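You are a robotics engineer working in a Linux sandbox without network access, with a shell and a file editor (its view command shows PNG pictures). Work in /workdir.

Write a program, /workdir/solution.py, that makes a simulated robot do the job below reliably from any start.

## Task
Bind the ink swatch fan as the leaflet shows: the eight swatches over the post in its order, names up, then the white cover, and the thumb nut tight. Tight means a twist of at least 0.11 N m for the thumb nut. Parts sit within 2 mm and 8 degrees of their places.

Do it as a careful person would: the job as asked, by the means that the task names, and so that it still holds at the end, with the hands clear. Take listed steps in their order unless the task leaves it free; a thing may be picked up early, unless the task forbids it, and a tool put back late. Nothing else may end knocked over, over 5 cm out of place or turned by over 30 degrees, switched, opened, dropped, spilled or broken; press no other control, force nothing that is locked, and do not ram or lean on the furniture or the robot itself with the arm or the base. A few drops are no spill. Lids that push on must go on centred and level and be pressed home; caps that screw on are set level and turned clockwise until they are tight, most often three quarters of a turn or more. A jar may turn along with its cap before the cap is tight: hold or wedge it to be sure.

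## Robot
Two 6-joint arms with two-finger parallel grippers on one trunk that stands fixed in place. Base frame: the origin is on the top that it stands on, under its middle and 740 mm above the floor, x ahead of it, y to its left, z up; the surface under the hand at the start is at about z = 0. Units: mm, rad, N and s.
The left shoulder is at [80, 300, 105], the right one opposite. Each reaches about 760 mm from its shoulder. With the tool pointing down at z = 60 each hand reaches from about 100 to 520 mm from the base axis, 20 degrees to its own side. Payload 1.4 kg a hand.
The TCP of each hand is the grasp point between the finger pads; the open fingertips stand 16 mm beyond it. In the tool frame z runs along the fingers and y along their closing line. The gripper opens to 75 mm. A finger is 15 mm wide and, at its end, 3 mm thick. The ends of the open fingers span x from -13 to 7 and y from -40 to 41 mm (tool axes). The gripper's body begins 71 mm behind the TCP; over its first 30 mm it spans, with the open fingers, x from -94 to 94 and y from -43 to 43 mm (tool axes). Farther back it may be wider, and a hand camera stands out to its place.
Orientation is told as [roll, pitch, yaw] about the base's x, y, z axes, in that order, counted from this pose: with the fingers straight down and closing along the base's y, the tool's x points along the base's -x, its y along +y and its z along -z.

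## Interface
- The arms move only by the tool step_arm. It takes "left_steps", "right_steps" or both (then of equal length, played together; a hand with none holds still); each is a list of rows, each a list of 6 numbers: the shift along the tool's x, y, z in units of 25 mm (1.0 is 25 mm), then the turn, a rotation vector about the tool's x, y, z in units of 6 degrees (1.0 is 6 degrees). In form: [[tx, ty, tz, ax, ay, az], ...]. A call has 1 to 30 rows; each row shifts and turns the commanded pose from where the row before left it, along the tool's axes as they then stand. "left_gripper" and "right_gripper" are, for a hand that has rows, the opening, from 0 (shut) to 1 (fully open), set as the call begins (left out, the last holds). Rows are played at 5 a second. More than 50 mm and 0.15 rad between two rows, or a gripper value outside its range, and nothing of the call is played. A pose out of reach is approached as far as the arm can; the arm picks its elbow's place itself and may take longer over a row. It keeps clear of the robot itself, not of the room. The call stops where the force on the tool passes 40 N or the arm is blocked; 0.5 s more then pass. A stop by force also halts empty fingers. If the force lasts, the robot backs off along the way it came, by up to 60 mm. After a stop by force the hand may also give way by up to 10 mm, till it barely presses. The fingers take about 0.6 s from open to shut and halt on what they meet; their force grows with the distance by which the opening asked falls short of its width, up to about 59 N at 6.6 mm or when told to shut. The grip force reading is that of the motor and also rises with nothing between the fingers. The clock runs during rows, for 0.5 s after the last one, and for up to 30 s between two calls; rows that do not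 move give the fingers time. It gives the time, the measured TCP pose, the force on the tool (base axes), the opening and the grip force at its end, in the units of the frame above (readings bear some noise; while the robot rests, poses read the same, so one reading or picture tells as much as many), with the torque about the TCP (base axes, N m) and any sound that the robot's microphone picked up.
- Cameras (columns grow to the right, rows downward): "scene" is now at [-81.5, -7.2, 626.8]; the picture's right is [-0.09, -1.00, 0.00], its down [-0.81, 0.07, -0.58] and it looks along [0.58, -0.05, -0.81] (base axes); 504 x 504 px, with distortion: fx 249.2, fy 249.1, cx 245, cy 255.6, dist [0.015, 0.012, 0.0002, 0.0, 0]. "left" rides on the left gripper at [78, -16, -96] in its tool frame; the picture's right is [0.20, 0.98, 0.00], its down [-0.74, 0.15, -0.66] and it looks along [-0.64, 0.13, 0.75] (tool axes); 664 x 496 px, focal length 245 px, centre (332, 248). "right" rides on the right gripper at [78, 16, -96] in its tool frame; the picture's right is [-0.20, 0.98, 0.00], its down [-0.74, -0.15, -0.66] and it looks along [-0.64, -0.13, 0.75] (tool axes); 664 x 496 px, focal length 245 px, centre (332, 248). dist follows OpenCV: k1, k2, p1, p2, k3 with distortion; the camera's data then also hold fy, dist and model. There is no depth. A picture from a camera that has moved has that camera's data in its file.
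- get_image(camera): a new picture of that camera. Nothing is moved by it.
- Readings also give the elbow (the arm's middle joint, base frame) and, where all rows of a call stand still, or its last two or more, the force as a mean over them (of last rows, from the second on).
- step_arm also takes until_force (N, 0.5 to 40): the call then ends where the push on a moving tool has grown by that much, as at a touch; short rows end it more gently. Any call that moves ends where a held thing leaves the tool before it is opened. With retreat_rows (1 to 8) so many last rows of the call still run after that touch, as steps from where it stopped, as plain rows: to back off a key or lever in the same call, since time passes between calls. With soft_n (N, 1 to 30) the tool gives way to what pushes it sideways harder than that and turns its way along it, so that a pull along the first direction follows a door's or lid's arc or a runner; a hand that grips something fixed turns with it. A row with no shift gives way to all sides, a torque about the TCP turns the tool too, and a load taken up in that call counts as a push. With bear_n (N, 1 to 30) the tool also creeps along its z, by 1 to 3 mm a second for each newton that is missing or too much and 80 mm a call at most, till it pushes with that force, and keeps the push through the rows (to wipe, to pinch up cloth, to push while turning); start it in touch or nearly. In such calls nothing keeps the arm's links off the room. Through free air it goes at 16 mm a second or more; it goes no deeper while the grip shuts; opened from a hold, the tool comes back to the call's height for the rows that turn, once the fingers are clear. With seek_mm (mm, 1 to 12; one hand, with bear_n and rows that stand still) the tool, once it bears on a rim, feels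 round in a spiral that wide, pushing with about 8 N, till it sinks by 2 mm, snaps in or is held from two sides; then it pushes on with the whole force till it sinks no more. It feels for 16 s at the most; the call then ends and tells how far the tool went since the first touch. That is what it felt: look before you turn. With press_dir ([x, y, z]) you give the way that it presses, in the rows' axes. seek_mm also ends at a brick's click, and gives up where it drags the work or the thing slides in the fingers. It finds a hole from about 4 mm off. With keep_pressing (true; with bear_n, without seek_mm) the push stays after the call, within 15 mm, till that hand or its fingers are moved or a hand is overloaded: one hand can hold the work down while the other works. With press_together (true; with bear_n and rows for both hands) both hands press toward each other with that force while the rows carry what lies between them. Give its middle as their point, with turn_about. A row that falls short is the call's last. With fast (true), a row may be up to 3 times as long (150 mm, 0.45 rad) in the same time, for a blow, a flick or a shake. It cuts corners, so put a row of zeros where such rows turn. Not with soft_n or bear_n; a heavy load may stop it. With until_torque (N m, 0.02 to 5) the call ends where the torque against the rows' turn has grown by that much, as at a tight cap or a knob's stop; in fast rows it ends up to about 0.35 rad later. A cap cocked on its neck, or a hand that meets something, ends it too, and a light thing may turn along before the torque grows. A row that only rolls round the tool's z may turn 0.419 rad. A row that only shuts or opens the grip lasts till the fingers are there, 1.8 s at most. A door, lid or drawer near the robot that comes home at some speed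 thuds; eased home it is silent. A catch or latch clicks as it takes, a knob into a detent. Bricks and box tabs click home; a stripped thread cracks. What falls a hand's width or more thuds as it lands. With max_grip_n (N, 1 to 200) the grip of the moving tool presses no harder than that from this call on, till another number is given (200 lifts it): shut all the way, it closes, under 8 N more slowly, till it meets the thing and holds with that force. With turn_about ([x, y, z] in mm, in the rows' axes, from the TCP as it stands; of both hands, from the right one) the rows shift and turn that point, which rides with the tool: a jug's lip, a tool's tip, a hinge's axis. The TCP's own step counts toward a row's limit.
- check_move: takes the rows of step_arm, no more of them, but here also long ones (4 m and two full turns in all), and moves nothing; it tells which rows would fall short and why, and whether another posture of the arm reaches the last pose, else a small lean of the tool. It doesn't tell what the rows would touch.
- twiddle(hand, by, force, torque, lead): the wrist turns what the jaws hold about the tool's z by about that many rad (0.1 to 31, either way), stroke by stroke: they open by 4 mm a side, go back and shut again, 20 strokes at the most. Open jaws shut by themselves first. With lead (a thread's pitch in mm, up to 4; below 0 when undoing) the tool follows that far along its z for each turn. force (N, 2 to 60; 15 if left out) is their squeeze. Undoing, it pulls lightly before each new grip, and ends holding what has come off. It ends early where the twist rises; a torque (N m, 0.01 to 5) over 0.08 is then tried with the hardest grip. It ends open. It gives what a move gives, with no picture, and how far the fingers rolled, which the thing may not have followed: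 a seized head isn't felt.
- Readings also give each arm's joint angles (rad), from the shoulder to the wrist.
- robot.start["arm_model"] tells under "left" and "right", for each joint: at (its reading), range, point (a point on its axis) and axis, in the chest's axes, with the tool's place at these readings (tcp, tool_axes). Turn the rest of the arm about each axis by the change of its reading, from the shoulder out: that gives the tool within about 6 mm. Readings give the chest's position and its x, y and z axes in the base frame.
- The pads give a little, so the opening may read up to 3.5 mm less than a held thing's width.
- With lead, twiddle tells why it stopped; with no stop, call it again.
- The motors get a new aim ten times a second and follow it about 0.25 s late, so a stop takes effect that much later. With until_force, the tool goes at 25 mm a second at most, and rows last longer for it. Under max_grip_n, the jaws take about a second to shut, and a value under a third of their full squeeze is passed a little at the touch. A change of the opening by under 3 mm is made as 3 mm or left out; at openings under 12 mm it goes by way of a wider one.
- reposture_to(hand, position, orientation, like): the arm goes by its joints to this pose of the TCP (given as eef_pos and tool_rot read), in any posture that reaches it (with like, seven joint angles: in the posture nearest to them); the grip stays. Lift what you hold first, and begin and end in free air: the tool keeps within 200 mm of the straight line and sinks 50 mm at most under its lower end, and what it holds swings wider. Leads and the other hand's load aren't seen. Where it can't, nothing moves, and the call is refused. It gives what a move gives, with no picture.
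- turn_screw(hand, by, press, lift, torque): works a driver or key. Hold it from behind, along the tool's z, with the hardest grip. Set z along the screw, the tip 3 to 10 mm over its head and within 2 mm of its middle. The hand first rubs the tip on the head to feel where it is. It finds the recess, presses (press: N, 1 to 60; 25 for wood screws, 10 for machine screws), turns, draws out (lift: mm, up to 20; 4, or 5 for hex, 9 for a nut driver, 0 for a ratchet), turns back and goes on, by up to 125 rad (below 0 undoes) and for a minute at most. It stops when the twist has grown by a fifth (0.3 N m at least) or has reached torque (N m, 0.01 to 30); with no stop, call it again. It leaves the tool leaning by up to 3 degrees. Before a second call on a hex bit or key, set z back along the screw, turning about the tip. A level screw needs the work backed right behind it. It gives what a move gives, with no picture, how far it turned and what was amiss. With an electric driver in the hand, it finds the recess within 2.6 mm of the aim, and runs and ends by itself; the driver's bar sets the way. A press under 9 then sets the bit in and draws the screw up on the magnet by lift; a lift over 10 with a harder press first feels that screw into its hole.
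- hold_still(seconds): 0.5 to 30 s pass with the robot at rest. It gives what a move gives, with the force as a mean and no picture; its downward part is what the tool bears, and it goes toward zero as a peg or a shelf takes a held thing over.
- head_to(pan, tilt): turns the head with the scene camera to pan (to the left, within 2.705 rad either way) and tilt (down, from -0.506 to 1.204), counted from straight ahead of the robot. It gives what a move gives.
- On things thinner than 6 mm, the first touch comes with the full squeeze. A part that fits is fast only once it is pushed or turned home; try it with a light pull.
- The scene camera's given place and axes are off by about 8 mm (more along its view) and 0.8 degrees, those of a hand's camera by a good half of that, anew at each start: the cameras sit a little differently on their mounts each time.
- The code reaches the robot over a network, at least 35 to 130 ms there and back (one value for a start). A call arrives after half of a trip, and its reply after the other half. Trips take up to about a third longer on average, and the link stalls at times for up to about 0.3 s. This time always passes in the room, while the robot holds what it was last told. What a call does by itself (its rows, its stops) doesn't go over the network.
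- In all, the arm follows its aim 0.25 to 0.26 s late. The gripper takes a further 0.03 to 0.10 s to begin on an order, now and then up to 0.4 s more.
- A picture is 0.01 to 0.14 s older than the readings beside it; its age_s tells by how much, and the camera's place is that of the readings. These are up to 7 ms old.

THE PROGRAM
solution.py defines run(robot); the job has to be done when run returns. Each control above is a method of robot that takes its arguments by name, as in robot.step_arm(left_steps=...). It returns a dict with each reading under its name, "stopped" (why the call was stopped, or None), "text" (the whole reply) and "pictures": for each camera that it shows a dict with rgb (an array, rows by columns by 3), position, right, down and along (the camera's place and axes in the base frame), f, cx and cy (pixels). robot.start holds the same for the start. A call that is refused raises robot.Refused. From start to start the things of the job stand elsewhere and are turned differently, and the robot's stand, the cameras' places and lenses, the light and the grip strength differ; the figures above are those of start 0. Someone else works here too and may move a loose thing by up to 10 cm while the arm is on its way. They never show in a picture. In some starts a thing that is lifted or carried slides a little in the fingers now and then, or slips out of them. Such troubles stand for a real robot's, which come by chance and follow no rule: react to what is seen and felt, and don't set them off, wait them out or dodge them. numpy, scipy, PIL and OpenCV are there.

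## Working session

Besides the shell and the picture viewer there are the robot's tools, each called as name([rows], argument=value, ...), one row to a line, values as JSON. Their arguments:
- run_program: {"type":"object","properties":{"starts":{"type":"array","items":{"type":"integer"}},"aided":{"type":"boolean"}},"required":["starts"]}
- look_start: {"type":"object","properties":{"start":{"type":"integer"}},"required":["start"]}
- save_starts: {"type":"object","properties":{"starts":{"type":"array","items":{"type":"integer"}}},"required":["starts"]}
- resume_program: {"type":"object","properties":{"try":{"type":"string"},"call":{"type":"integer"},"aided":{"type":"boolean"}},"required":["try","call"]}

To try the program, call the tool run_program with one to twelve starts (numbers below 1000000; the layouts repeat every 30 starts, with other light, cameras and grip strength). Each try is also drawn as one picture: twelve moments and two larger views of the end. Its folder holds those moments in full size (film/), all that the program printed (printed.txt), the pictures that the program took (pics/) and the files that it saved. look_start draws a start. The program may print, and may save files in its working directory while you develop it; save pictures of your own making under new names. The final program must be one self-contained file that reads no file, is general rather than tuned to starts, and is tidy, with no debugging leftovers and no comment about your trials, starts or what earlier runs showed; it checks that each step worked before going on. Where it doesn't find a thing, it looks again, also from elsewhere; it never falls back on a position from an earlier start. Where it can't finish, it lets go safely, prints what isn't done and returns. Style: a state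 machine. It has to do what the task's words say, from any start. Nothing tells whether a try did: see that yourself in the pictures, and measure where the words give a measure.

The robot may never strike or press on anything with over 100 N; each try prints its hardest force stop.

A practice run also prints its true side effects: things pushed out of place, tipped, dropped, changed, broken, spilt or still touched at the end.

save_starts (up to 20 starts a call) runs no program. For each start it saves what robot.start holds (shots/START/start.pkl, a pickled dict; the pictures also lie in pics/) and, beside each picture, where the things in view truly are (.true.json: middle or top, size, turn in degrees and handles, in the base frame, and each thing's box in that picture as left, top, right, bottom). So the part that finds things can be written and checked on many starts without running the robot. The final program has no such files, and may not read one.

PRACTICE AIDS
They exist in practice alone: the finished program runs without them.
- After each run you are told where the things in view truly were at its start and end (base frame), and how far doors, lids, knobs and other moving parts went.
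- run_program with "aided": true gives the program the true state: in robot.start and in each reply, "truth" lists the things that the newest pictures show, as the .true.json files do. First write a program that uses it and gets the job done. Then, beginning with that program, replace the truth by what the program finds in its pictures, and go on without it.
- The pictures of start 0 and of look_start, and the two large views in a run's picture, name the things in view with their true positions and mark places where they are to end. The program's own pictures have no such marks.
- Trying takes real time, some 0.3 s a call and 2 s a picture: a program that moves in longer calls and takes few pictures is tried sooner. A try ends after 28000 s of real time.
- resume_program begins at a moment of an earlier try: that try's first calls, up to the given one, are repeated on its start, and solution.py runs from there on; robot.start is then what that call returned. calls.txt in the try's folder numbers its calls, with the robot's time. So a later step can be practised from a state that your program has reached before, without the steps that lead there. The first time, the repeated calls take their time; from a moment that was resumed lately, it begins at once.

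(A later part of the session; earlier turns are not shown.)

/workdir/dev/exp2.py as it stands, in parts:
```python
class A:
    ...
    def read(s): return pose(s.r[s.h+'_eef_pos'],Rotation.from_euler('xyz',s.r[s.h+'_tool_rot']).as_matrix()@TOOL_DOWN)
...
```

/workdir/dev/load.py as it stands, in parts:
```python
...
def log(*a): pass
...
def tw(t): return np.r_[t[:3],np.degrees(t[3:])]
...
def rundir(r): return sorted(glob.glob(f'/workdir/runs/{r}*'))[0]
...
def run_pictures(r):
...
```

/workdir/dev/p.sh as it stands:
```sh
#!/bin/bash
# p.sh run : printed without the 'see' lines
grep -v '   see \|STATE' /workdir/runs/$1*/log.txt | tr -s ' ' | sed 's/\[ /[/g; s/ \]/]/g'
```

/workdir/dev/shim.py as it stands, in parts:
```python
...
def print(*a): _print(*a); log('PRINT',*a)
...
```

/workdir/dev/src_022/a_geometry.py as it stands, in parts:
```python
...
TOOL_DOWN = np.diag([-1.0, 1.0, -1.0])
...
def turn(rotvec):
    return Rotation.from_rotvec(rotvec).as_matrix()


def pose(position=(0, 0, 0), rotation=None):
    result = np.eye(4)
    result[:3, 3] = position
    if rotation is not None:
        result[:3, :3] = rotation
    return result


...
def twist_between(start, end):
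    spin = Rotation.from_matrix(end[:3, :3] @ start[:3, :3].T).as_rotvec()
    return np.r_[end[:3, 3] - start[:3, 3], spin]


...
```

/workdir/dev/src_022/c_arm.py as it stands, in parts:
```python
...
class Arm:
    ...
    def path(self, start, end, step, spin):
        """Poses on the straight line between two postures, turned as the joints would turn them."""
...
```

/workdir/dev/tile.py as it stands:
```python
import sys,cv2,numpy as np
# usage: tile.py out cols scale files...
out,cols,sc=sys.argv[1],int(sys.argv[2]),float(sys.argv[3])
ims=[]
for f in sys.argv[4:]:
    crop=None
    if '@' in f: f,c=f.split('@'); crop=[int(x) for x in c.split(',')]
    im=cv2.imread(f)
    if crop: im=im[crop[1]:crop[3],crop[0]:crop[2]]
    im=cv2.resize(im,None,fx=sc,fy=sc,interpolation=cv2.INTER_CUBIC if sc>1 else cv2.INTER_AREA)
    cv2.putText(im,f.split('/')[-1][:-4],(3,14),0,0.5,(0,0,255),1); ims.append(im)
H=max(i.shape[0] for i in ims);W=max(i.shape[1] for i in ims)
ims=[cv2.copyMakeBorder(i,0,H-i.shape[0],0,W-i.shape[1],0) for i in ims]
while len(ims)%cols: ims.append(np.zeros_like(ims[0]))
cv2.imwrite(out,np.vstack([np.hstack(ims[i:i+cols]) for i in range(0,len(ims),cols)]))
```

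```bash
cd /workdir && dev/p.sh 024_start18 | cut -c1-200
```

```text
[477 0s] plan nut right -15 0 14.0 (array([290.59, -53.12, 23.]), 91)
[486 925s] grip 2 22.8 21.6 [-0.1 0.1 0.1 -0. -0.1 0.1]
[488 926s] in hand [-1.42 -0.23 7.85]
[494 937s] refit nut 24 62 0.39 False [-1.2 -8. 6.6 16.3 -4. -0.9]
[494 937s] brass 0.5 418 [291.08 -52.86 18.27]
[494 937s] laid True [0.1 -2.2 3.4 -0. -0. -91.]
[494 937s] plan nut right 0 0 14.0 (array([290.59, -53.12, 23.]), 91)
[496 943s] refit nut 57 59 0.97 True [0.8 2.2 -3.4 0. 0. -6.2]
[497 944s] plan nut left -4 0 14.0 None
[504 961s] grip 1 23.1 21.8 [-1. -0. -2.2 0.6 -0. 0.3]
[506 962s] in hand [-2.02 0.14 5.63]
[511 972s] touch [-0.18 -0.41 -3.17] aim [0. 0. 0.] 0.4 [4.4, -3.9, 2.0] [-2.03 0.16 5.61]
[515 979s] stroke 1.8 [0.08, 0.07, 0.06] 22.8 [3.07 3.85 15.02] idle 0.1
[519 989s] nut True 6.2 [1.06 -0.39 0.11]
[525 1000s] stroke 3.6 [0.06, 0.07, 0.1, 0.07, 0.07] 22.8 [2.12 2.76 19.55] idle 0.07
[529 1011s] nut True 5.7 [1.19 -0.74 1.42]
[535 1022s] stroke 3.61 [0.07, 0.07, 0.09, 0.07, 0.07] 22.8 [1.93 2.74 17.31] idle 0.07
[539 1032s] nut True 5.1 [0.85 -0.67 1.07]
[545 1044s] stroke 3.6 [0.04, 0.04, 0.08, 0.06, 0.08] 22.8 [2.57 3.26 17.13] idle 0.07
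[549 1053s] nut True 4.6 [1.07 0.07 0.56]
[555 1065s] stroke 3.61 [0.07, 0.08, 0.05, 0.07, 0.07] 22.8 [1.48 2.31 14.62] idle 0.07
[559 1076s] nut True 4.1 [0. -0.04 0.61]
[565 1087s] stroke 3.61 [0.06, 0.08, 0.1, 0.08, 0.1] 22.4 [2.67 2.58 15.13] idle 0.07
[569 1098s] nut True 3.5 [-0.35 -0.12 0.61]
[575 1109s] stroke 3.61 [0.09, 0.07, 0.08, 0.07, 0.04] 22.4 [2.7 2.21 14.54] idle 0.07
[579 1120s] nut True 2.8 [-0.7 0.84 -1.12]
[585 1131s] stroke 3.61 [0.06, 0.07, 0.06, 0.07, 0.06] 22.4 [1.32 1.59 13.57] idle 0.07
[589 1141s] nut True 2.1 [0.38 -0.91 1.72]
[595 1153s] stroke 3.61 [0.09, 0.04, 0.1, 0.07, 0.05] 22.8 [2.59 2.98 14.85] idle 0.07
[599 1164s] nut True 1.7 [-0.62 -0.56 -1.06]
[605 1176s] stroke 3.6 [0.07, 0.05, 0.06, 0.06, 0.07] 22.8 [3.56 3.13 12.32] idle 0.07
[609 1187s] nut True 1.2 [0.32 1.04 0.46]
[615 1198s] stroke 3.6 [0.05, 0.08, 0.06, 0.06, 0.11] 22.8 [1.5 1.75 14.44] idle 0.07
[619 1210s] nut True 0.4 [-0.63 -0.77 0.06]
[622 1216s] stroke 3.6 [0.14, 0.31] 22.8 [2.02 -1.41 13.45] idle 0.07
[626 1222s] nut True 0.4 [-0.89 -0.48 0.7]
[628 1227s] stroke 3.6 [0.26] 22.4 [0.8 -0.37 12.7] idle 0.07
[632 1232s] nut True 0.2 [0.89 0.76 1.94]
[633 1238s] PRINT The fan is bound and its nut is tight.
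```

```bash
cd /workdir && cat dev/f.sh dev/q.sh; for s in 3 5 8 15; do echo "== $s"; dev/f.sh 022_start$s 26 | cut -c1-190; done
```

```text
#!/bin/bash
# log from the last DROP/STOPPED on, without see/STATE lines; args: run lines width
L=/workdir/runs/$1/log.txt; n=$(grep -n -E " DROP |left the tool" $L | grep -v PRINT | tail -1 | cut -d: -f1)
tail -n +$n $L | grep -v -E " see | STATE | TEXT " | sed -E 's/ +/ /g; s/\[ /[/g; s/ \]/]/g' | cut -c1-${3:-130} | head -${2:-25}
#!/bin/bash
# q.sh run from to : log lines of a call range
awk -v a=$2 -v b=$3 '{n=substr($1,2)+0} n>=a && n<=b' /workdir/runs/$1/log.txt | tr -s ' ' | sed 's/\[ /[/g; s/ \]/]/g; s/np.float32//g' | cut -c1-${4:-190}
== 3
[360 646s] DROP grey [2.97 0.31 70.03] 90
[362 650s] PRINT thread: test drop
[366 654s] accept 48 110 0.8541666666666666 True [0.98 0.59 0.] [-0. 0. -2.41]
[368 660s] accept 30 102 0.7333333333333333 False [-1.9 -0.13 -0.] [-0. -0. 1.55]
[370 666s] accept 57 110 1.0 True [1.33 0.06 0.] [-0. 0. -2.32]
[372 672s] find grey 0.76 [346.5 48.96]
[378 689s] refit grey 38 38 0.95 False [-13.8 -8.9 5.7 -0.4 1.7 5.7]
[380 695s] find grey 0.45 [498.5 130.96]
[382 700s] refit grey 48 89 0.54 False [15.9 -0.3 -19.2 0. -0. 0.9]
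[384 705s] refit grey 39 67 0.43 False [0. -0.6 -0. -0. 0. 1.2]
[386 712s] refit grey 52 96 0.39 False [8.7 -4.8 -0. -0. 0. 1.]
[388 718s] find grey 0.39 [500.5 -87.04]
[390 723s] refit grey 51 96 0.53 False [6.3 87.3 -5.2 -3.2 -0.3 -1.2]
[392 728s] refit grey 57 96 0.43 False [8.3 88.8 -8.2 1.3 7. 1.8]
[394 735s] refit grey 45 96 0.35 False [12.6 -6.8 -9.2 -0. 0. 1.]
[396 739s] find grey 0.39 [500.5 32.96]
[398 745s] refit grey 47 95 0.32 False [15.9 -4.1 -19.2 0. -0. -4.1]
[400 750s] refit grey 51 92 0.35 False [1.2 -3.2 -1.6 0.8 3.9 -3.1]
[402 757s] refit grey 44 86 0.39 False [8.2 2.1 -0. 0. -0. -4.]
[404 763s] find grey 0.35 [146.5 -383.04]
[414 779s] find grey 0.44 [432.5 -211.04]
[416 784s] refit grey 13 96 0.14 False [-4.8 -1.2 0. 0. -0. 1.5]
[418 789s] refit grey 14 96 0.15 False [-3. -0.1 -9.2 -0. -0. 3.2]
[420 795s] refit grey 12 96 0.12 False [-1.3 -4.5 -9.2 0. -0. 2.7]
[424 806s] find grey 0.35 [110.5 408.96]
[433 829s] refit grey 6 96 0.06 False [-2. 2. -9.2 0. 0. -2.]
== 5
[329 594s] DROP brown [-0.82 0.09 61.6] 91
[331 598s] PRINT thread: test drop
[335 602s] accept 61 110 0.8229166666666666 True [-0.57 1.81 0.] [-0. -0. 0.06]
[337 608s] accept 24 103 0.7045454545454546 False [-1.59 2.19 -0.] [-0. -0. 2.27]
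[339 615s] accept 48 110 0.9791666666666666 True [-0.28 -1.86 0.] [0. -0. -0.01]
[341 620s] find brown 0.36 [288.31 65.29]
[343 626s] refit brown 47 52 0.9 True [-2.6 -5.5 3.6 9.3 -1.6 0.5]
[347 638s] refit brown 39 42 0.93 False [-5.3 3.2 -3.6 -9.2 1.6 -1.3]
[349 643s] find brown 0.08 [12.31 -372.71]
[351 648s] find brown 0.12 [304.31 -328.71]
[353 652s] find brown 0.47 [280.31 111.29]
[360 672s] refit brown 32 63 0.51 False [2.3 -3.2 -9.2 -0. -0. 5.2]
[362 678s] find brown 0.08 [12.31 -340.71]
[364 682s] find brown 0.12 [304.31 -328.71]
[366 686s] find brown 0.15 [448.31 51.29]
[368 690s] find brown 0.1 [404.31 15.29]
[371 697s] find brown 0.18 [288.31 41.29]
[373 702s] find brown 0.29 [302.31 61.29]
[375 706s] find brown 0.14 [278.31 49.29]
[377 711s] find brown 0.14 [122.31 -208.71]
[380 720s] refit nut 21 38 0.53 False [-0.3 -0.7 -5.6 -4.5 0.4 -0.3]
[380 720s] find brown 0.15 [448.31 77.29]
[380 720s] find nut 0.04 [254.31 -208.71]
[382 724s] find brown 0.09 [448.31 295.29]
[382 724s] find nut 0.04 [430.31 295.29]
[384 729s] find brown 0.06 [192.31 381.29]
== 8
[335 620s] DROP cover [0.97 -2.14 66.99] 89
[337 624s] PRINT thread: test drop
[341 628s] accept 50 110 1.0 False [0.36 1.62 -0.] [-0. 0. 0.11]
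[343 634s] accept 41 99 1.0 False [-0.3 -1.54 -0.] [-0. 0. 1.49]
[345 640s] accept 50 110 1.0 False [0.16 0.24 0.] [-0. -0. 0.39]
[347 646s] find nut 0.65 [382.66 -255.43]
[347 646s] find cover 0.4 [146.66 -405.43]
[353 658s] refit cover 3 96 0.03 False [-1.7 0. -9.2 -0. 0. -8.8]
[361 672s] find nut 0.62 [382.66 -255.43]
[361 672s] find cover 0.45 [98.66 -121.43]
[364 675s] refit cover 14 55 0.25 False [2.9 -0.5 -1.3 -1.9 -2.3 1.6]
[368 684s] refit cover 7 74 0.09 False [7. 1.7 2.4 -1.1 -1.8 5.4]
[372 690s] refit cover 8 96 0.08 False [3.5 3.2 0. 0. -0. 1.5]
[376 696s] find nut 0.66 [382.66 -255.43]
[376 696s] find cover 0.45 [102.66 -81.43]
[381 706s] refit cover 7 96 0.07 False [7.7 -3.4 -9.2 -0. 0. 0.3]
[385 710s] refit cover 13 91 0.14 False [7. -6.1 7.4 1. 8.8 -1.6]
[389 716s] refit cover 42 84 0.27 False [42.9 91.8 19.8 5. 10.6 -76.9]
[393 723s] find nut 0.6 [382.66 -255.43]
[393 723s] find cover 0.47 [110.66 -41.43]
[398 732s] refit cover 11 96 0.11 False [5.3 0.8 -0. -0. -0. -7.8]
[402 737s] refit cover 14 92 0.15 False [5.3 2.3 -0.3 -3.2 2. 5.9]
[406 740s] refit cover 10 95 0.11 False [4.2 1.7 -9.2 0. -0. -6.2]
[411 745s] find nut 0.64 [382.66 -255.43]
[411 745s] find cover 0.44 [244.66 286.57]
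[426 761s] STOPPED step_arm stopped in row 10 (right hand): the arm was blocked (upper arm on the other arm); the commanded pose i
== 15
[470 918s] DROP cover [4.47 -1.38 69.03] 90
[472 922s] PRINT thread: test drop
[476 926s] accept 45 110 1.0 False [1.67 1.44 -0.] [-0. -0. -1.76]
[478 932s] accept 30 98 0.9767441860465116 False [-0.63 -1.42 -0.] [-0. -0. 1.48]
[480 938s] accept 47 110 1.0 False [1.79 0.13 0.] [-0. -0. -1.95]
[482 944s] find nut 0.56 [473.18 -179.72]
[482 944s] find cover 0.39 [501.18 132.28]
[484 950s] refit cover 52 80 0.65 True [3.8 -2.7 1.3 1.4 -7.9 1.7]
[486 955s] refit cover 40 66 0.48 False [0.7 0.1 -2.3 4.2 -3.1 2.2]
[488 962s] refit cover 61 96 0.52 False [6.7 -0.3 -1.3 -1.4 7.9 -1.4]
[490 967s] find nut 0.55 [473.18 -179.72]
[490 967s] find cover 0.39 [375.18 60.28]
[492 974s] refit cover 23 41 0.5 False [-15.4 0.5 -13.8 -0.7 24.9 -0.4]
[494 979s] refit cover 42 43 0.98 True [-30.4 -8.1 -3.5 4.5 3.8 -2.1]
[498 991s] find nut 0.55 [473.18 -177.72]
[498 991s] find cover 0.33 [149.18 -369.72]
[507 1006s] find nut 0.58 [473.18 -177.72]
[507 1006s] find cover 0.44 [335.18 -273.72]
[511 1016s] refit cover 59 83 0.51 False [-19.9 40.1 13.1 -17.1 -1.7 -4.9]
[513 1021s] refit cover 21 96 0.22 False [0.5 -3. -19.2 0. -0. -2.2]
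[515 1028s] refit nut 29 62 0.47 False [3. -4.6 -2.6 -2.3 16.3 -1.]
[515 1028s] refit cover 46 79 0.39 False [-24.2 45. -1. -0.7 0.4 -4.8]
[518 1038s] find nut 0.58 [473.18 -177.72]
[518 1038s] find cover 0.46 [187.18 402.28]
[530 1075s] find nut 0.57 [473.18 -177.72]
[530 1075s] find cover 0.35 [291.18 466.28]
```

```bash
cd /workdir && grep -h -E "STOPPED|PRINT" runs/022_start{3,15,8,23,11}/log.txt | grep -v "test drop" | cut -c1-330; dev/q.sh 022_start15 530 600 150 | grep -v -E "find nut|STATE" | head -50
```

```text
[439 838s] STOPPED step_arm stopped in row 3 (right hand): the force on the tool passed its limit at 40 N (the readings are from after the stop); the commanded pose is now the measured one
[439 838s] PRINT locate: stopped in row 3 (right hand): the force on the tool passed its limit at 40 N (the readings are from after the stop); the commanded pose is now the measured one
[458 868s] PRINT Not done: these parts are not on the post: grey, cover, nut
[578 1170s] STOPPED step_arm stopped in row 2 (left hand): the force on the tool passed its limit at 40 N (the readings are from after the stop); the commanded pose is now the measured one
[578 1170s] PRINT locate: stopped in row 2 (left hand): the force on the tool passed its limit at 40 N (the readings are from after the stop); the commanded pose is now the measured one
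[580 1172s] PRINT Not done: these parts are not on the post: cover, nut
[426 761s] STOPPED step_arm stopped in row 10 (right hand): the arm was blocked (upper arm on the other arm); the commanded pose is now the measured one
[426 761s] PRINT search: stopped in row 10 (right hand): the arm was blocked (upper arm on the other arm); the commanded pose is now the measured one
[488 814s] PRINT Not done: these parts are not on the post: cover, nut
[45 90s] PRINT pick: the red part isn't as it was in the fingers
[49 98s] STOPPED step_arm stopped in row 9 (left hand): the held thing left the tool; the commanded pose is now the measured one
[49 98s] PRINT lay_out: stopped in row 9 (left hand): the held thing left the tool; the commanded pose is now the measured one
[172 318s] STOPPED step_arm stopped in row 3 (left hand): the held thing left the tool; the commanded pose is now the measured one
[172 318s] PRINT lay_out: stopped in row 3 (left hand): the held thing left the tool; the commanded pose is now the measured one
[205 374s] PRINT Not done: these parts are not on the post: green, blue, purple, brown, grey, cover, nut
[196 365s] PRINT pick: the green part isn't as it was in the fingers
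[211 392s] PRINT pick: the green part isn't as it was in the fingers
[224 417s] PRINT pick: the green part isn't as it was in the fingers
[226 422s] PRINT Not done: these parts are not on the post: green, blue, purple, brown, grey, cover, nut
[530 1075s] find cover 0.35 [291.18 466.28]
[533 1084s] see l [0.5 0.4 0.9 -0.2 -0.7 0.1] n2 [251 291] boa48/48 blo57/68 bar99/120 gre47/55 
[536 1094s] see l [-0.9 8.9 -0.9 -0.2 0.1 -0.1] n2 [64 191] boa30/68 bar34/123 
[539 1102s] see l [-0.1 1.3 -2.3 -0.2 -0.4 -0.5] n2 [62 319] boa16/85 blo10/41 bar35/153 gre1/40 
[542 1111s] find cover 0.59 [399.18 158.28]
[544 1117s] see l [-6. -1.4 0.8 0.3 -0.1 0.5] n2 [71 258] boa4/60 blo25/44 bar12/60 gre30/94 
[547 1122s] see l [-1.3 -1.1 -0.9 -0.4 0.2 -0.] n2 [29 106] boa1/21 blo13/21 bar14/52 gre1/12 
[550 1129s] see l [-5.8 -0.1 -3.3 1.1 -3.7 0.8] n2 [61 205] boa17/90 blo0/17 bar17/61 gre27/37 
[553 1134s] find cover 0.51 [305.18 428.28]
[556 1142s] see l [0. 0. 0. 0. 0. 0.] n2 [0 31] boa0/31 
[560 1153s] see l [-3.6 4.3 5.4 -0.9 -0.4 0.1] n2 [55 149] boa33/61 bar22/88 
[563 1156s] see l [0.4 -1.9 -6.5 0.8 -0.6 0.1] n2 [32 116] boa18/56 bar14/60 
[565 1157s] find cover 0.49 [211.18 368.28]
[568 1160s] see l [0.3 0.7 1.7 0.5 -0. 0.6] n2 [29 114] boa22/54 bar7/60 
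[571 1163s] see l [0.7 0.4 -8.3 1. -0.5 -0.] n2 [40 114] boa17/54 bar23/60 
[574 1166s] see l [1.9 0.8 -5. 0.1 -0.2 1.1] n2 [32 112] boa13/52 bar19/60 
[576 1168s] find cover 0.44 [331.18 394.28]
[578 1170s] STOPPED step_arm stopped in row 2 (left hand): the force on the tool passed its limit at 40 N (the readings are from after the stop); the 
[578 1170s] PRINT locate: stopped in row 2 (left hand): the force on the tool passed its limit at 40 N (the readings are from after the stop); the com
[580 1172s] PRINT Not done: these parts are not on the post: cover, nut
```

```bash
cd /workdir && ls runs/022_start15/o | tail -22 | tr '\n' ' '; python3 dev/tile.py view/t.png 3 0.4 runs/022_start15/o/{528,533,536,539,556,560}.jpg; cat > dev/x22.py <<'E'
exec(open('dev/load.py').read())
r,a,b=sys.argv[1],int(sys.argv[2]),int(sys.argv[3])
calls,_=run_pictures(r)
for n in range(a,b+1):
    name,kw,rep=calls[n-1]
    if name=='step_arm':
        s='left' if 'left_steps' in kw else 'right'
        print(n,s,len(kw[s+'_steps']),rep[s+'_eef_pos'],rep[s+'_tool_rot'],rep[s+'_ft_force'],rep[s+'_elbow'],[l[:150] for l in rep['text'].split('\n') if not l.startswith(('left_','right_','chest','head','time'))])
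E
python3 dev/x22.py 022_start15 529 540;python3 dev/x22.py 022_start15 574 578; python3 dev/x22.py 022_start3 433 439;  python3 dev/x22.py 022_start8 420 426
```

```text
496.jpg 501.jpg 503.jpg 505.jpg 511.jpg 513.jpg 515.jpg 521.jpg 524.jpg 527.jpg 533.jpg 536.jpg 539.jpg 544.jpg 547.jpg 550.jpg 556.jpg 560.jpg 563.jpg 568.jpg 571.jpg 574.jpg 529 left 5 [413.5, 194.7, 186.8] [0.046, -0.166, -0.782] [-0.8, -0.9, -0.2] [182.8, 258.0, 345.2] ["left joints allow a turn about the tool's z of: [1.571, -2.618]"]
531 left 30 [443.2, 202.8, 105.3] [0.035, 0.045, -0.709] [4.6, -1.9, 2.2] [244.1, 241.0, 304.2] ["left joints allow a turn about the tool's z of: [1.571, -2.443]"]
532 left 5 [436.7, 206.3, 85.4] [0.047, 0.099, -0.689] [-2.6, 1.1, -0.1] [245.0, 238.7, 302.9] ["left joints allow a turn about the tool's z of: [1.745, -2.443]"]
534 left 30 [389.6, 156.4, 65.4] [0.07, 0.068, -0.244] [-5.4, 2.4, -1.0] [216.0, 231.0, 321.9] ["left joints allow a turn about the tool's z of: [2.269, -1.92]"]
535 left 12 [437.2, 209.4, 64.6] [0.078, 0.012, 0.251] [-1.1, 0.7, 0.5] [242.2, 261.0, 310.1] ["left joints allow a turn about the tool's z of: [2.618, -1.571]"]
537 left 30 [443.1, 205.4, 114.8] [-0.051, 0.032, -1.517] [-8.3, 2.3, -3.4] [222.9, 241.0, 320.2] ["left joints allow a turn about the tool's z of: [0.873, 0.0]"]
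538 left 6 [440.5, 206.1, 109.4] [-0.031, 0.03, -1.508] [5.7, -1.9, 1.2] [215.0, 243.0, 325.2] ["left joints allow a turn about the tool's z of: [0.873, -0.873]"]
540 left 30 [392.4, 168.4, 174.2] [0.014, -0.189, -0.925] [2.7, -1.5, 1.3] [162.1, 257.0, 353.1] ["left joints allow a turn about the tool's z of: [1.571, -2.618]"]
575 left 28 [509.2, 174.3, 25.4] [0.005, 0.019, 0.476] [-13.1, 5.0, 1.2] [309.0, 246.9, 226.0] ['left hand out of reach, approached as far as the arm can: row 1 (row 1: joint 4 at its end (1 is at the shoulder); short by 20.0 mm and 0.052 rad)', "left joints allow a turn about the tool's z of: [0.0, -1.222]"]
577 left 30 [510.7, 173.8, 25.4] [0.0, 0.016, 0.469] [-16.9, 6.2, 1.1] [308.9, 247.0, 225.1] ['left hand out of reach, approached as far as the arm can: row 1 (row 1: joint 4 at its end (1 is at the shoulder); short by 21.0 mm and 0.017 rad)', "left joints allow a turn about the tool's z of: [0.0, -1.222]"]
578 left 4 [513.9, 175.3, 26.4] [-0.007, 0.001, 0.452] [-3.8, 1.3, -0.6] [309.9, 247.0, 223.8] ["left joints allow a turn about the tool's z of: [0.175, -1.396]", 'stops so far: 1, the hardest at 40 N', 'stopped in row 2 (left hand): the force on the tool passed its limit at 40 N (the readings are from after the stop); the commanded pose is now the mea']
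434 left 14 [281.9, 386.4, 197.2] [0.007, -0.235, 0.228] [-1.2, 0.7, -2.0] [45.0, 294.2, 366.8] ["left joints allow a turn about the tool's z of: [2.094, -2.269]"]
435 right 8 [199.2, -449.6, 216.5] [0.006, -0.196, -0.374] [4.3, 7.9, -2.9] [38.1, -276.9, 363.9] ['right hand out of reach, approached as far as the arm can: row 4 (row 4: joint 4 at its end (1 is at the shoulder); short by 16.0 mm and 0.017 rad)', "right joints allow a turn about the tool's z of: [1.745, -1.222]", 'the right forearm leant on something, up to 11 N']
437 left 8 [285.2, 383.8, 197.4] [0.003, -0.238, 0.22] [-2.1, -1.2, -1.7] [45.9, 295.0, 367.1] ["left joints allow a turn about the tool's z of: [2.094, -2.269]", 'the right forearm leant on something, up to 12 N']
438 right 30 [197.8, -450.8, 216.7] [0.002, -0.195, -0.353] [7.3, 12.6, -3.5] [38.1, -276.9, 363.9] ['right hand out of reach, approached as far as the arm can: row 1 (row 1: joint 4 at its end (1 is at the shoulder); short by 8.0 mm and 0.017 rad)', "right joints allow a turn about the tool's z of: [1.745, -1.047]", 'the right forearm leant on something, up to 17 N']
439 right 11 [210.5, -450.7, 218.0] [-0.007, -0.175, -0.312] [1.8, 0.4, 2.0] [45.8, -286.9, 365.9] ["right joints allow a turn about the tool's z of: [0.0, 0.0]", 'the right forearm leant on something, up to 17 N', 'stops so far: 1, the hardest at 40 N', 'stopped in row 3 (right hand): the force on the tool passed its limit at 40 N (the readings are from after the stop); the commanded pose is now the me']
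420 left 22 [6.2, -28.3, 88.7] [-0.112, 0.059, -1.731] [-0.2, 0.2, -1.4] [44.0, 160.9, 340.0] ["left hand out of reach, approached as far as the arm can: row 2 (row 2: the arm would meet the robot's body; short by 15.0 mm and 0.105 rad)", "left joints allow a turn about the tool's z of: [0.0, -0.524]"]
422 left 30 [6.3, -28.3, 88.7] [-0.112, 0.059, -1.731] [-1.5, -0.4, -1.2] [44.0, 160.9, 340.0] ["left hand out of reach, approached as far as the arm can: row 1 (row 1: the arm would meet the robot's body; short by 15.0 mm and 0.105 rad)", "left joints allow a turn about the tool's z of: [0.0, -0.524]"]
423 left 19 [6.3, -28.3, 88.7] [-0.112, 0.059, -1.731] [0.2, 0.5, -0.5] [44.0, 160.9, 340.0] ["left hand out of reach, approached as far as the arm can: row 1 (row 1: the arm would meet the robot's body; short by 24.0 mm and 0.052 rad)", "left joints allow a turn about the tool's z of: [0.0, -0.524]"]
425 left 30 [-18.9, -34.2, 92.9] [-0.113, 0.036, -1.798] [2.8, 3.8, -1.1] [33.9, 158.0, 338.2] ["left hand out of reach, approached as far as the arm can: row 2 (row 2: the arm would meet the robot's body; short by 15.0 mm and 0.035 rad)", "left joints allow a turn about the tool's z of: [0.524, 0.0]"]
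426 left 10 [102.4, -56.7, 115.1] [0.073, 0.089, -1.099] [1.2, -1.7, 0.6] [84.9, 125.1, 317.8] ['left hand out of reach, approached as far as the arm can: row 9 (row 9: the arm would meet the other arm; short by 4.0 mm and 0.017 rad)', "left joints allow a turn about the tool's z of: [0.0, 0.0]", 'the left forearm leant on something, up to 35 N', 'hardest press of base, trunk or arm so far: 31 N', 'stops so far: 1', 'stopped in row 10 (right hand): the arm was blocked (upper arm on the other arm); the commanded pose is now the measured one'][ WARN:0@0.013] global loadsave.cpp:275 findDecoder imread_('runs/022_start15/o/528.jpg'): can't open/read file: check file path/integrity
Traceback (most recent call last):
  File "/workdir/dev/tile.py", line 10, in <module>
    im=cv2.resize(im,None,fx=sc,fy=sc,interpolation=cv2.INTER_CUBIC if sc>1 else cv2.INTER_AREA)
cv2.error: OpenCV(4.12.0) /io/opencv/modules/imgproc/src/resize.cpp:4208: error: (-215:Assertion failed) !ssize.empty() in function 'resize'
```

View /workdir/view/t.png

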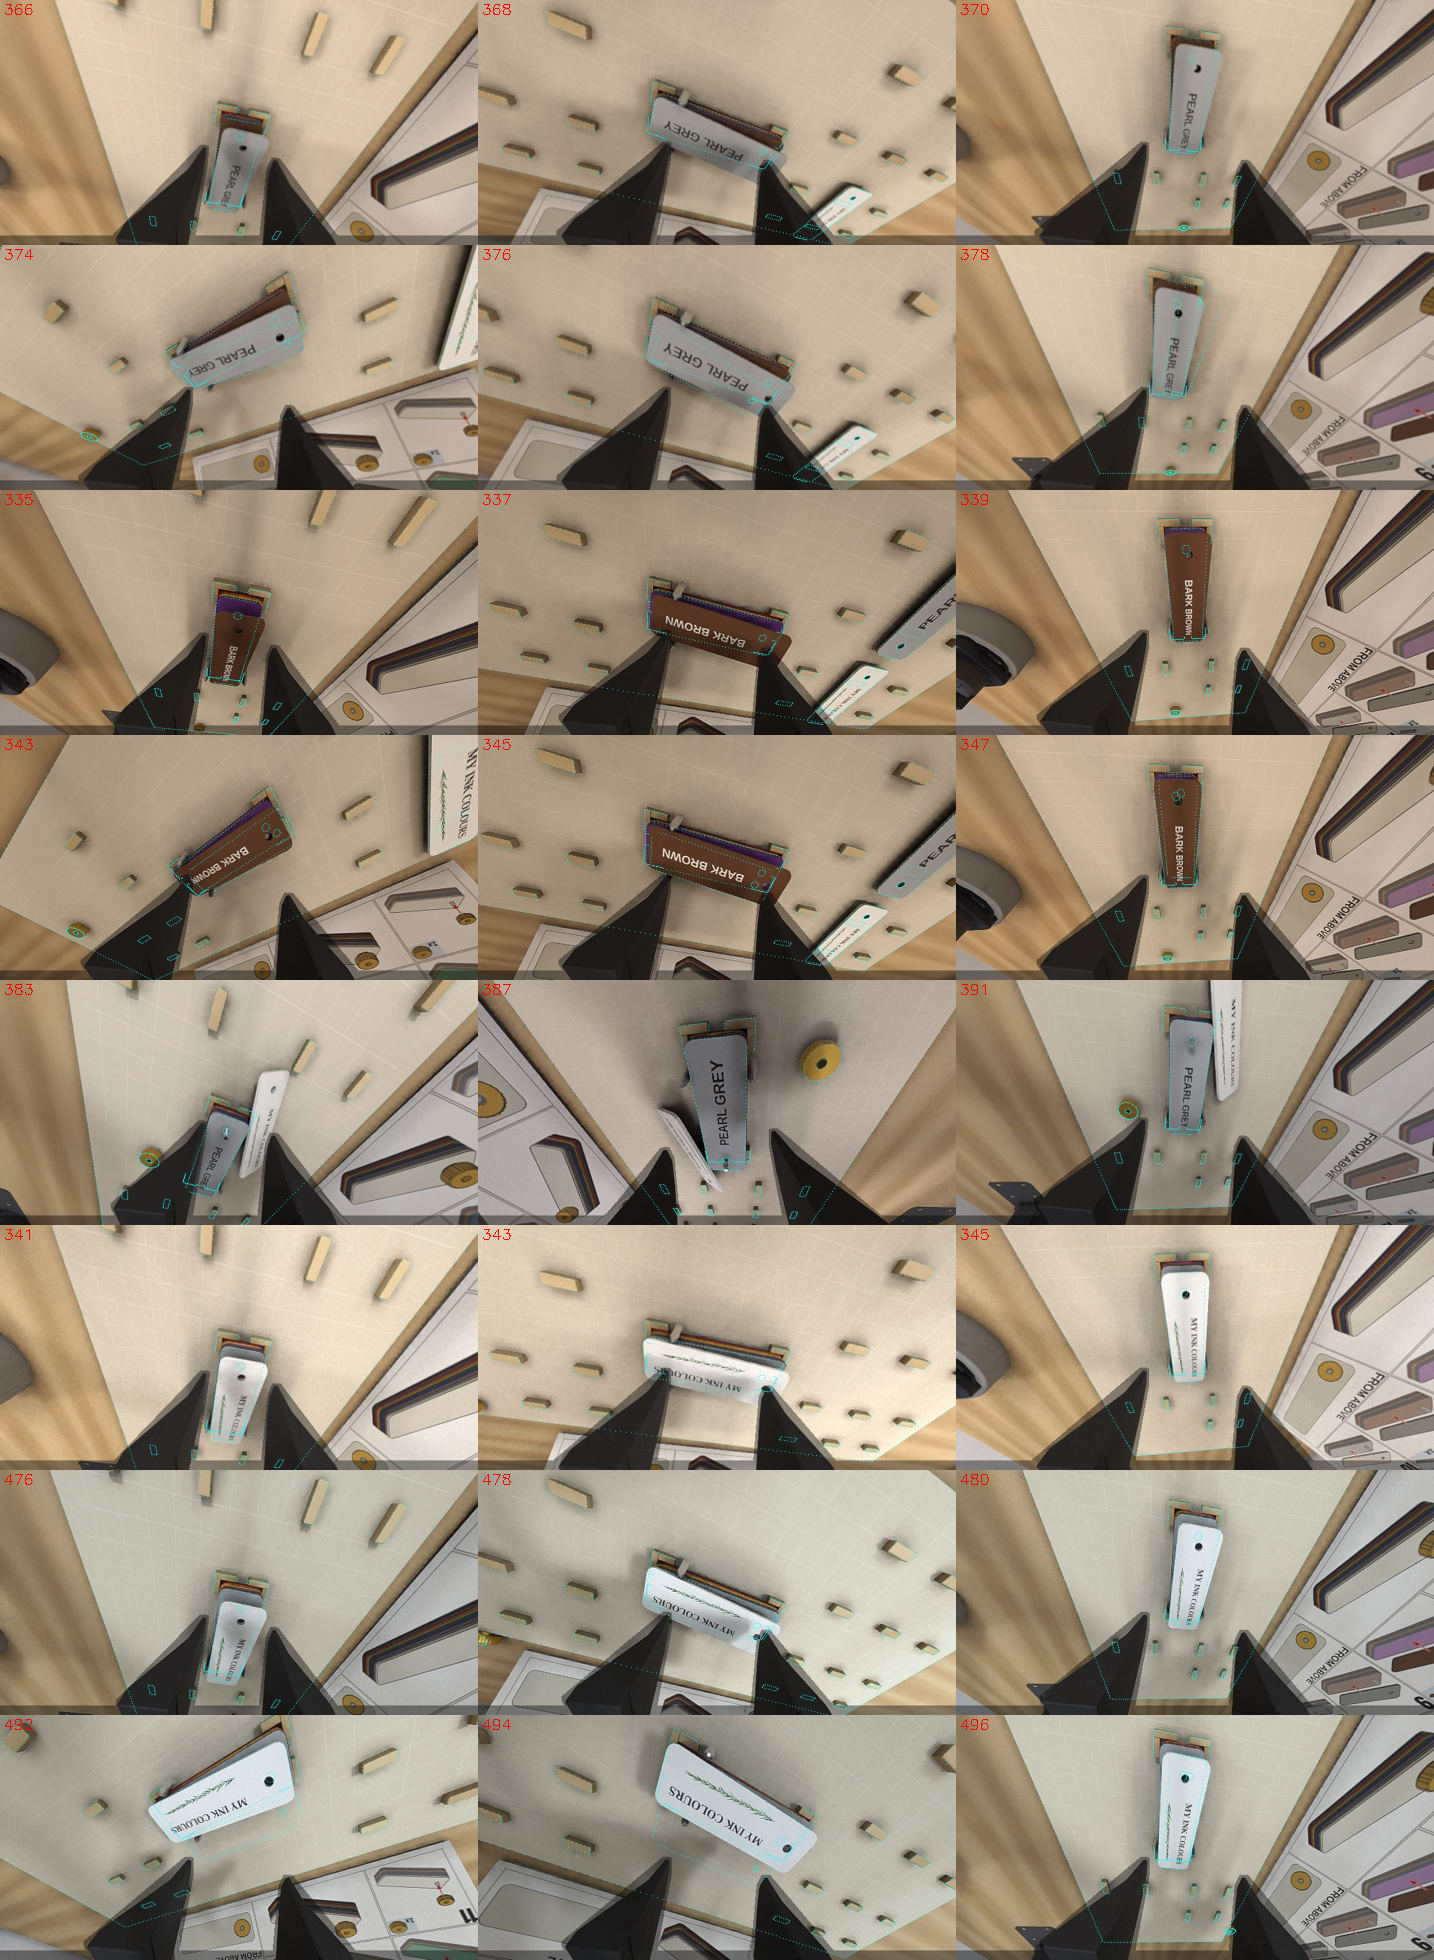

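```bash
cd /workdir && cat > dev/x23.py <<'E'
exec(open('dev/load.py').read())
def scan(r,verbose=None):
    s,calls,fix=pickle.load(open(rundir(r)+'/log.pkl','rb'))
    def rp(rep,side): return pose(rep[side+'_eef_pos'],Rotation.from_euler('xyz',rep[side+'_tool_rot']).as_matrix()@TOOL_DOWN)
    cmd={k:rp(s,k) for k in('left','right')}
    for n,(name,kw,rep) in enumerate(calls,1):
        if name!='step_arm': continue
        side='left' if 'left_steps' in kw else 'right'
        for row in kw[side+'_steps']: cmd[side]=cmd[side]@pose(np.array(row[:3])*25,turn(np.radians(6)*np.array(row[3:])))
        d=tw(twist_between(rp(rep,side),cmd[side]))
        note=[l[:170] for l in rep['text'].split('\n') if 'out of reach' in l or 'leant' in l]
        if (verbose and verbose[0]<=n<=verbose[1]) or (not verbose and note): print(r,n,side,len(kw[side+'_steps']),cmd[side][:3,3].round(),d.round(1),note)
        if rep['stopped']: cmd={k:rp(rep,k) if k==side else cmd[k] for k in cmd}
if len(sys.argv)>2: scan(sys.argv[1],(int(sys.argv[2]),int(sys.argv[3])))
else:
    for r in sorted(glob.glob('runs/'+sys.argv[1]+'_start*')): scan(os.path.basename(r))
E
python3 dev/x23.py 022_start15 517 535; python3 dev/x23.py 022_start8 354 380; python3 dev/x23.py 021 | cut -c1-260
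```

```text
022_start15 517 right 10 [ 267. -377.  200.] [-1.1 -2.   5.  -0.1 -0.3  0.5] []
022_start15 519 left 30 [195. 379. 102.] [-152.8  112.8   -7.2   -9.6   -7.3   78.2] []
022_start15 520 left 8 [180. 393.  93.] [-180.   107.8  -15.5   -9.6   -6.3   77.9] []
022_start15 522 left 30 [241. 351.  81.] [-87.1 130.    5.3  -9.5  -8.3  78.1] []
022_start15 523 left 15 [181. 391.  66.] [-178.4  102.3  -15.4   -9.7   -6.4   78. ] []
022_start15 525 left 30 [181. 393. 117.] [-178.3  114.2   -9.3   -9.5   -7.9   77.7] []
022_start15 526 left 4 [180. 392. 115.] [-178.2  112.7   -9.    -9.3   -8.1   77.8] []
022_start15 528 left 30 [284. 395. 179.] [-98.6 226.5   8.8 -10.   -7.1  78.1] []
022_start15 529 left 5 [263. 431. 190.] [-150.7  236.7    3.   -10.1   -7.1   78.1] []
022_start15 531 left 30 [276. 457. 109.] [-167.1  254.7    3.2   -9.9   -6.8   77.7] []
022_start15 532 left 5 [276. 452.  88.] [-160.3  245.5    2.5   -9.3   -6.8   77.6] []
022_start15 534 left 30 [317. 397.  78.] [-73.  240.3  12.9  -9.   -6.9  77.7] []
022_start15 535 left 12 [277. 451.  65.] [-160.3  241.5    0.1   -9.7   -6.5   77.7] []
022_start8 354 left 30 [176. 118. 141.] [185.4 144.   56.6  -5.   -8.8  74.1] ["left hand out of reach, approached as far as the arm can: row 6 (row 6: the arm would meet the robot's body; short by 10.0 mm and 0.035 rad)"]
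022_start8 355 left 12 [265. 426. 199.] [268.9 453.4 114.9  -5.5 -20.8 136.1] ["left hand out of reach, approached as far as the arm can: row 1 (row 1: the arm would meet the robot's body; short by 22.0 mm and 0.07 rad)"]
022_start8 356 right 26 [ 140. -425.  128.] [ 0.6  0.2 -0.  -0.3  0.3 -0.1] []
022_start8 358 left 30 [ 46.  65. 119.] [49.7 91.5 34.5 -2.1 -1.3 25.5] ["left hand out of reach, approached as far as the arm can: row 1 (row 1: the arm would meet the robot's body; short by 22.0 mm and 0.105 rad)"]
022_start8 359 left 20 [265. 426. 199.] [268.7 453.3 114.8  -5.5 -20.8 136.1] ["left hand out of reach, approached as far as the arm can: row 1 (row 1: the arm would meet the robot's body; short by 21.0 mm and 0.105 rad)"]
022_start8 360 right 14 [ 279. -432.  205.] [ 4.4 -0.   1.   0.   0.   0.7] []
022_start8 362 left 30 [  73. -109.  101.] [ 76.9 -82.3  16.9 -13.6  -3.7  16.2] ["left hand out of reach, approached as far as the arm can: row 1 (row 1: the arm would meet the robot's body; short by 22.0 mm and 0.105 rad)"]
022_start8 363 left 8 [  87. -125.  106.] [ 80.9 -78.8  21.6 -13.4  -4.3  16. ] []
022_start8 365 left 28 [265. 432. 195.] [271.8 459.1 107.4  -4.8 -21.7 137.7] ["left hand out of reach, approached as far as the arm can: row 2 (row 2: the arm would meet the robot's body; short by 24.0 mm and 0.087 rad)"]
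022_start8 366 right 30 [  79. -107.   94.] [-22.5  44.7  -1.5   0.5   0.3  20.3] ['right hand out of reach, approached as far as the arm can: row 26 (row 26: the arm would meet the other arm; short by 5.0 mm and 0.035 rad)']
022_start8 367 right 6 [  79. -112.   77.] [-23.3  39.4 -18.3  -2.6  -0.6  19.4] ['right hand out of reach, approached as far as the arm can: row 2 (row 2: the arm would meet the other arm; short by 10.0 mm and 0.035 rad)']
022_start8 369 left 30 [ 51.  56. 117.] [58.3 83.  29.1 -3.1 -2.6 27.9] ["left hand out of reach, approached as far as the arm can: row 1 (row 1: the arm would meet the robot's body; short by 22.0 mm and 0.105 rad)"]
022_start8 370 left 20 [265. 432. 195.] [271.9 458.8 107.3  -4.8 -21.7 137.7] ['left hand out of reach, approached as far as the arm can: row 1 (row 1: the arm would meet the other arm; short by 22.0 mm and 0.105 rad)']
022_start8 371 right 25 [  81. -104.  133.] [-27.1  48.8 -12.2  -1.6   1.    3.1] ['right hand out of reach, approached as far as the arm can: row 16 (row 16: the arm would meet the other arm; short by 3.0 mm and 0.07 rad)']
022_start8 373 left 30 [ 51.  56. 117.] [58.3 83.1 29.  -3.1 -2.6 27.9] ["left hand out of reach, approached as far as the arm can: row 1 (row 1: the arm would meet the robot's body; short by 23.0 mm and 0.105 rad)"]
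022_start8 374 left 20 [265. 432. 195.] [271.6 458.1 107.   -4.8 -21.7 137.7] ["left hand out of reach, approached as far as the arm can: row 1 (row 1: the arm would meet the robot's body; short by 20.0 mm and 0.087 rad)"]
022_start8 375 right 21 [ 297. -417.  206.] [-5.2 59.4 -6.3 -1.9  0.9  2.8] []
022_start8 377 left 30 [ 52.  56. 117.] [58.  82.8 29.1 -3.2 -2.7 27.9] ["left hand out of reach, approached as far as the arm can: row 1 (row 1: the arm would meet the robot's body; short by 22.0 mm and 0.105 rad)"]
022_start8 378 left 20 [265. 432. 195.] [271.5 457.9 107.   -4.8 -21.9 137.6] ["left hand out of reach, approached as far as the arm can: row 1 (row 1: the arm would meet the robot's body; short by 22.0 mm and 0.105 rad)"]
022_start8 379 right 30 [ 79. -48. 104.] [-30.6  46.3 -16.9  -2.2   0.6   3.3] []
022_start8 380 right 2 [ 78. -48. 103.] [-30.8  46.7 -16.   -2.3   0.4   3.3] []
```

```bash
cd /workdir && dev/q.sh 022_start2 355 380 200 | grep -v STATE | head -24; ls runs/022_start2/o | sed -n '/^3[5-7]/p' | tr '\n' ' '; echo; dev/f.sh 022_start1 8; dev/q.sh 022_start11 180 200 150 | grep -v -E "STATE"; dev/q.sh 022_start23 170 200 150 | grep -v -E "STATE|see"
```

```text
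[355 623s] grip 1 37.4 21.2 [-0.4 1. 2.1 0.2 -0.1 0.2]
[357 625s] see l [-1. -0.7 -0.4 0. -0. -0.2] n2 [193 246] boa42/42 blo45/52 bar45/62 bro61/90 (88, 110, True, 1.0) 
[357 625s] in hand [-40.26 0.35 15.1]
[357 625s] DROP grey [-80.8 1.75 33.67] 61
[359 629s] PRINT thread: test drop
[364 639s] find grey 0.58 [230.35 11.61]
[366 645s] refit grey 88 94 0.94 True [6.4 0.1 -8.3 -0.9 -2.5 1.7]
[366 645s] see l [-0. 0. -0.5 0.2 -0.2 0.1] n2 [321 378] boa60/60 blo47/68 bar104/127 bro74/87 cov36/36 {'grey': (True, -0.2)}
[368 649s] see l [0. 0.1 0.1 0. 0.2 -0.1] n2 [486 582] boa95/100 blo6/8 bar155/180 bro75/83 nut13/62 cov56/58 gre86/91 {'grey': (True, -0.2)}
[370 656s] see l [-1.3 -0.4 -0.6 0.2 -0.1 -0.1] n2 [460 526] boa133/133 blo53/67 bar85/100 bro93/110 nut8/20 gre88/96 {'grey': (True, 0.0)}
[372 662s] find grey 0.46 [486.35 83.61]
[374 668s] refit grey 60 96 0.62 True [3.1 -3.3 -0. -0. 0. 0.7]
[374 668s] see l [-1.5 0.8 2.7 -0.4 -0.2 -0.2] n1 [81 83] boa63/64 bar18/19 {'grey': (False, 0.0)}
[376 674s] refit cover 47 84 0.56 False [4.5 8.7 -8.2 -0. 0. -0.2]
[376 674s] refit grey 90 90 1.0 True [0.1 -0.5 1. 0.5 0. 0.1]
[376 674s] see l [0.3 -0.7 1.2 -0.2 -0.1 0.1] n2 [184 217] boa73/77 bar111/140 {'grey': (False, 1.81)}
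[378 680s] refit grey 52 83 0.6 True [8.3 18.1 -7.7 10.9 6.3 3.3]
[378 680s] see l [0.1 0.2 0.1 -0.2 0.1 -0.2] n1 [169 179] boa47/47 blo30/31 bar51/55 bro41/46 {'grey': (False, 0.2)}
[380 686s] find grey 0.39 [484.35 159.61]
[380 686s] find cover 0.84 [382.35 205.61]
351.jpg 353.jpg 357.jpg 366.jpg 368.jpg 370.jpg 374.jpg 376.jpg 378.jpg 
[477 876s] DROP nut [12.81 -48.4 79.02] 39
[479 879s] PRINT thread: test drop
[484 887s] find nut 0.56 [306.9 -85.82]
[486 892s] refit nut 54 62 0.87 True [-16.4 4.1 26.9 0.7 2.4 0.5]
[486 892s] brass 0.14 437 [299.94 -74.5 17.55]
[488 897s] refit nut 13 13 0.33 False [-15.5 22.1 0. -0. 0. 2.]
[488 897s] brass 0.14 361 [289.68 -69.61 24.05]
[490 903s] refit nut 52 62 0.84 True [-15.6 3.6 25.3 -1.9 -0.2 0.4]
[181 338s] PRINT thread: test drop
[186 346s] find green 0.39 [282.74 -8.7]
[188 351s] refit green 90 96 0.94 True [-1. -5.1 -1.8 -13.3 12.8 1.9]
[188 351s] see l [-0.8 -0.1 1.5 -0.3 0. -0.] n1 [533 576] boa113/113 blo37/63 bar45/55 yel66/73 blu81/81 pur54/54 bro13/13 gre14/14 cov110/110 {'purpl
[188 351s] drag None
[190 354s] refit green 105 110 0.95 True [0. 0.1 1.1 -0.4 1.5 -0.]
[190 354s] see l [0.2 0. -0.1 -0. -0.1 0.] n1 [492 529] boa109/109 blo33/53 bar41/53 yel63/68 blu75/75 pur46/46 bro15/15 cov110/110 {'purple': (True, 
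[190 354s] plan green left 0 -20 7.0 (array([186.74, -100.49, 12.]), 60)
[192 358s] see l [0.9 -0.5 0.5 -0.3 -0.4 0.] n1 [621 676] boa99/99 blo46/66 bar47/63 yel91/101 blu106/110 bro58/62 cov65/65 gre109/110 {'cover': (Fals
[194 361s] see l [0.3 -0. -0.2 -0.1 -0. -0.] n1 [528 582] boa58/58 blo40/65 bar51/60 yel82/95 blu108/110 bro55/60 cov40/40 gre94/94 {'green': (True, 1
[196 365s] grip 1 0.0 45.1 [-1.4 -1.7 2.2 -0.4 0.6 0.3]
[196 365s] PRINT pick: the green part isn't as it was in the fingers
[171 316s] in hand [19.67 0.23 9.76]
[172 318s] STOPPED step_arm stopped in row 3 (left hand): the held thing left the tool; the commanded pose is now the measured one
[172 318s] PRINT lay_out: stopped in row 3 (left hand): the held thing left the tool; the commanded pose is now the measured one
[177 324s] find green 0.76 [237.83 254.45]
[179 329s] refit green 96 96 1.0 True [3.4 0.9 -3.9 13.1 -0.7 2.1]
[179 329s] drag None
[181 332s] refit green 108 110 0.98 True [-0.2 -0. 0.2 0.4 0. 0.]
[181 332s] drag None
[183 335s] refit green 107 110 0.97 True [-0. -0. -0. 0.1 0. -0.]
[183 335s] drag None
[185 338s] refit green 105 110 0.95 True [-0.2 -0.1 0.3 0.4 0. 0.1]
[185 338s] drag ('left', array([240.8 , 255.27, 33.79]), array([206.11, 259.93, 33.79]))
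[190 349s] dragged [24.44 -6.26 3.72] [4.0, -3.5, 4.4]
[193 354s] refit green 99 110 0.9 True [8.8 1.8 -0.9 0.5 -0.3 -0.1]
[193 354s] drag None
[195 358s] refit green 106 110 0.96 True [-0.1 0.1 0.1 -0.7 0. 0.]
[195 358s] drag None
[197 361s] refit green 108 110 0.98 True [-0.1 -0. 0.2 0.3 0. 0.]
[197 361s] drag None
[199 364s] refit green 110 110 1.0 True [0. 0.1 -0. 0.1 0. -0.1]
[199 364s] drag None
```

```bash
cd /workdir && python3 dev/tile.py view/t.png 3 0.5 runs/022_start2/o/{366,368,370}.jpg@300,100,1100,680 runs/022_start11/o/{188,190,194}.jpg@300,100,1100,680 runs/022_start23/o/{179,181,193}.jpg@300,100,1100,680 runs/022_start1/o/{486,488,490}.jpg@300,100,1100,680
```

```text
(no output)
```

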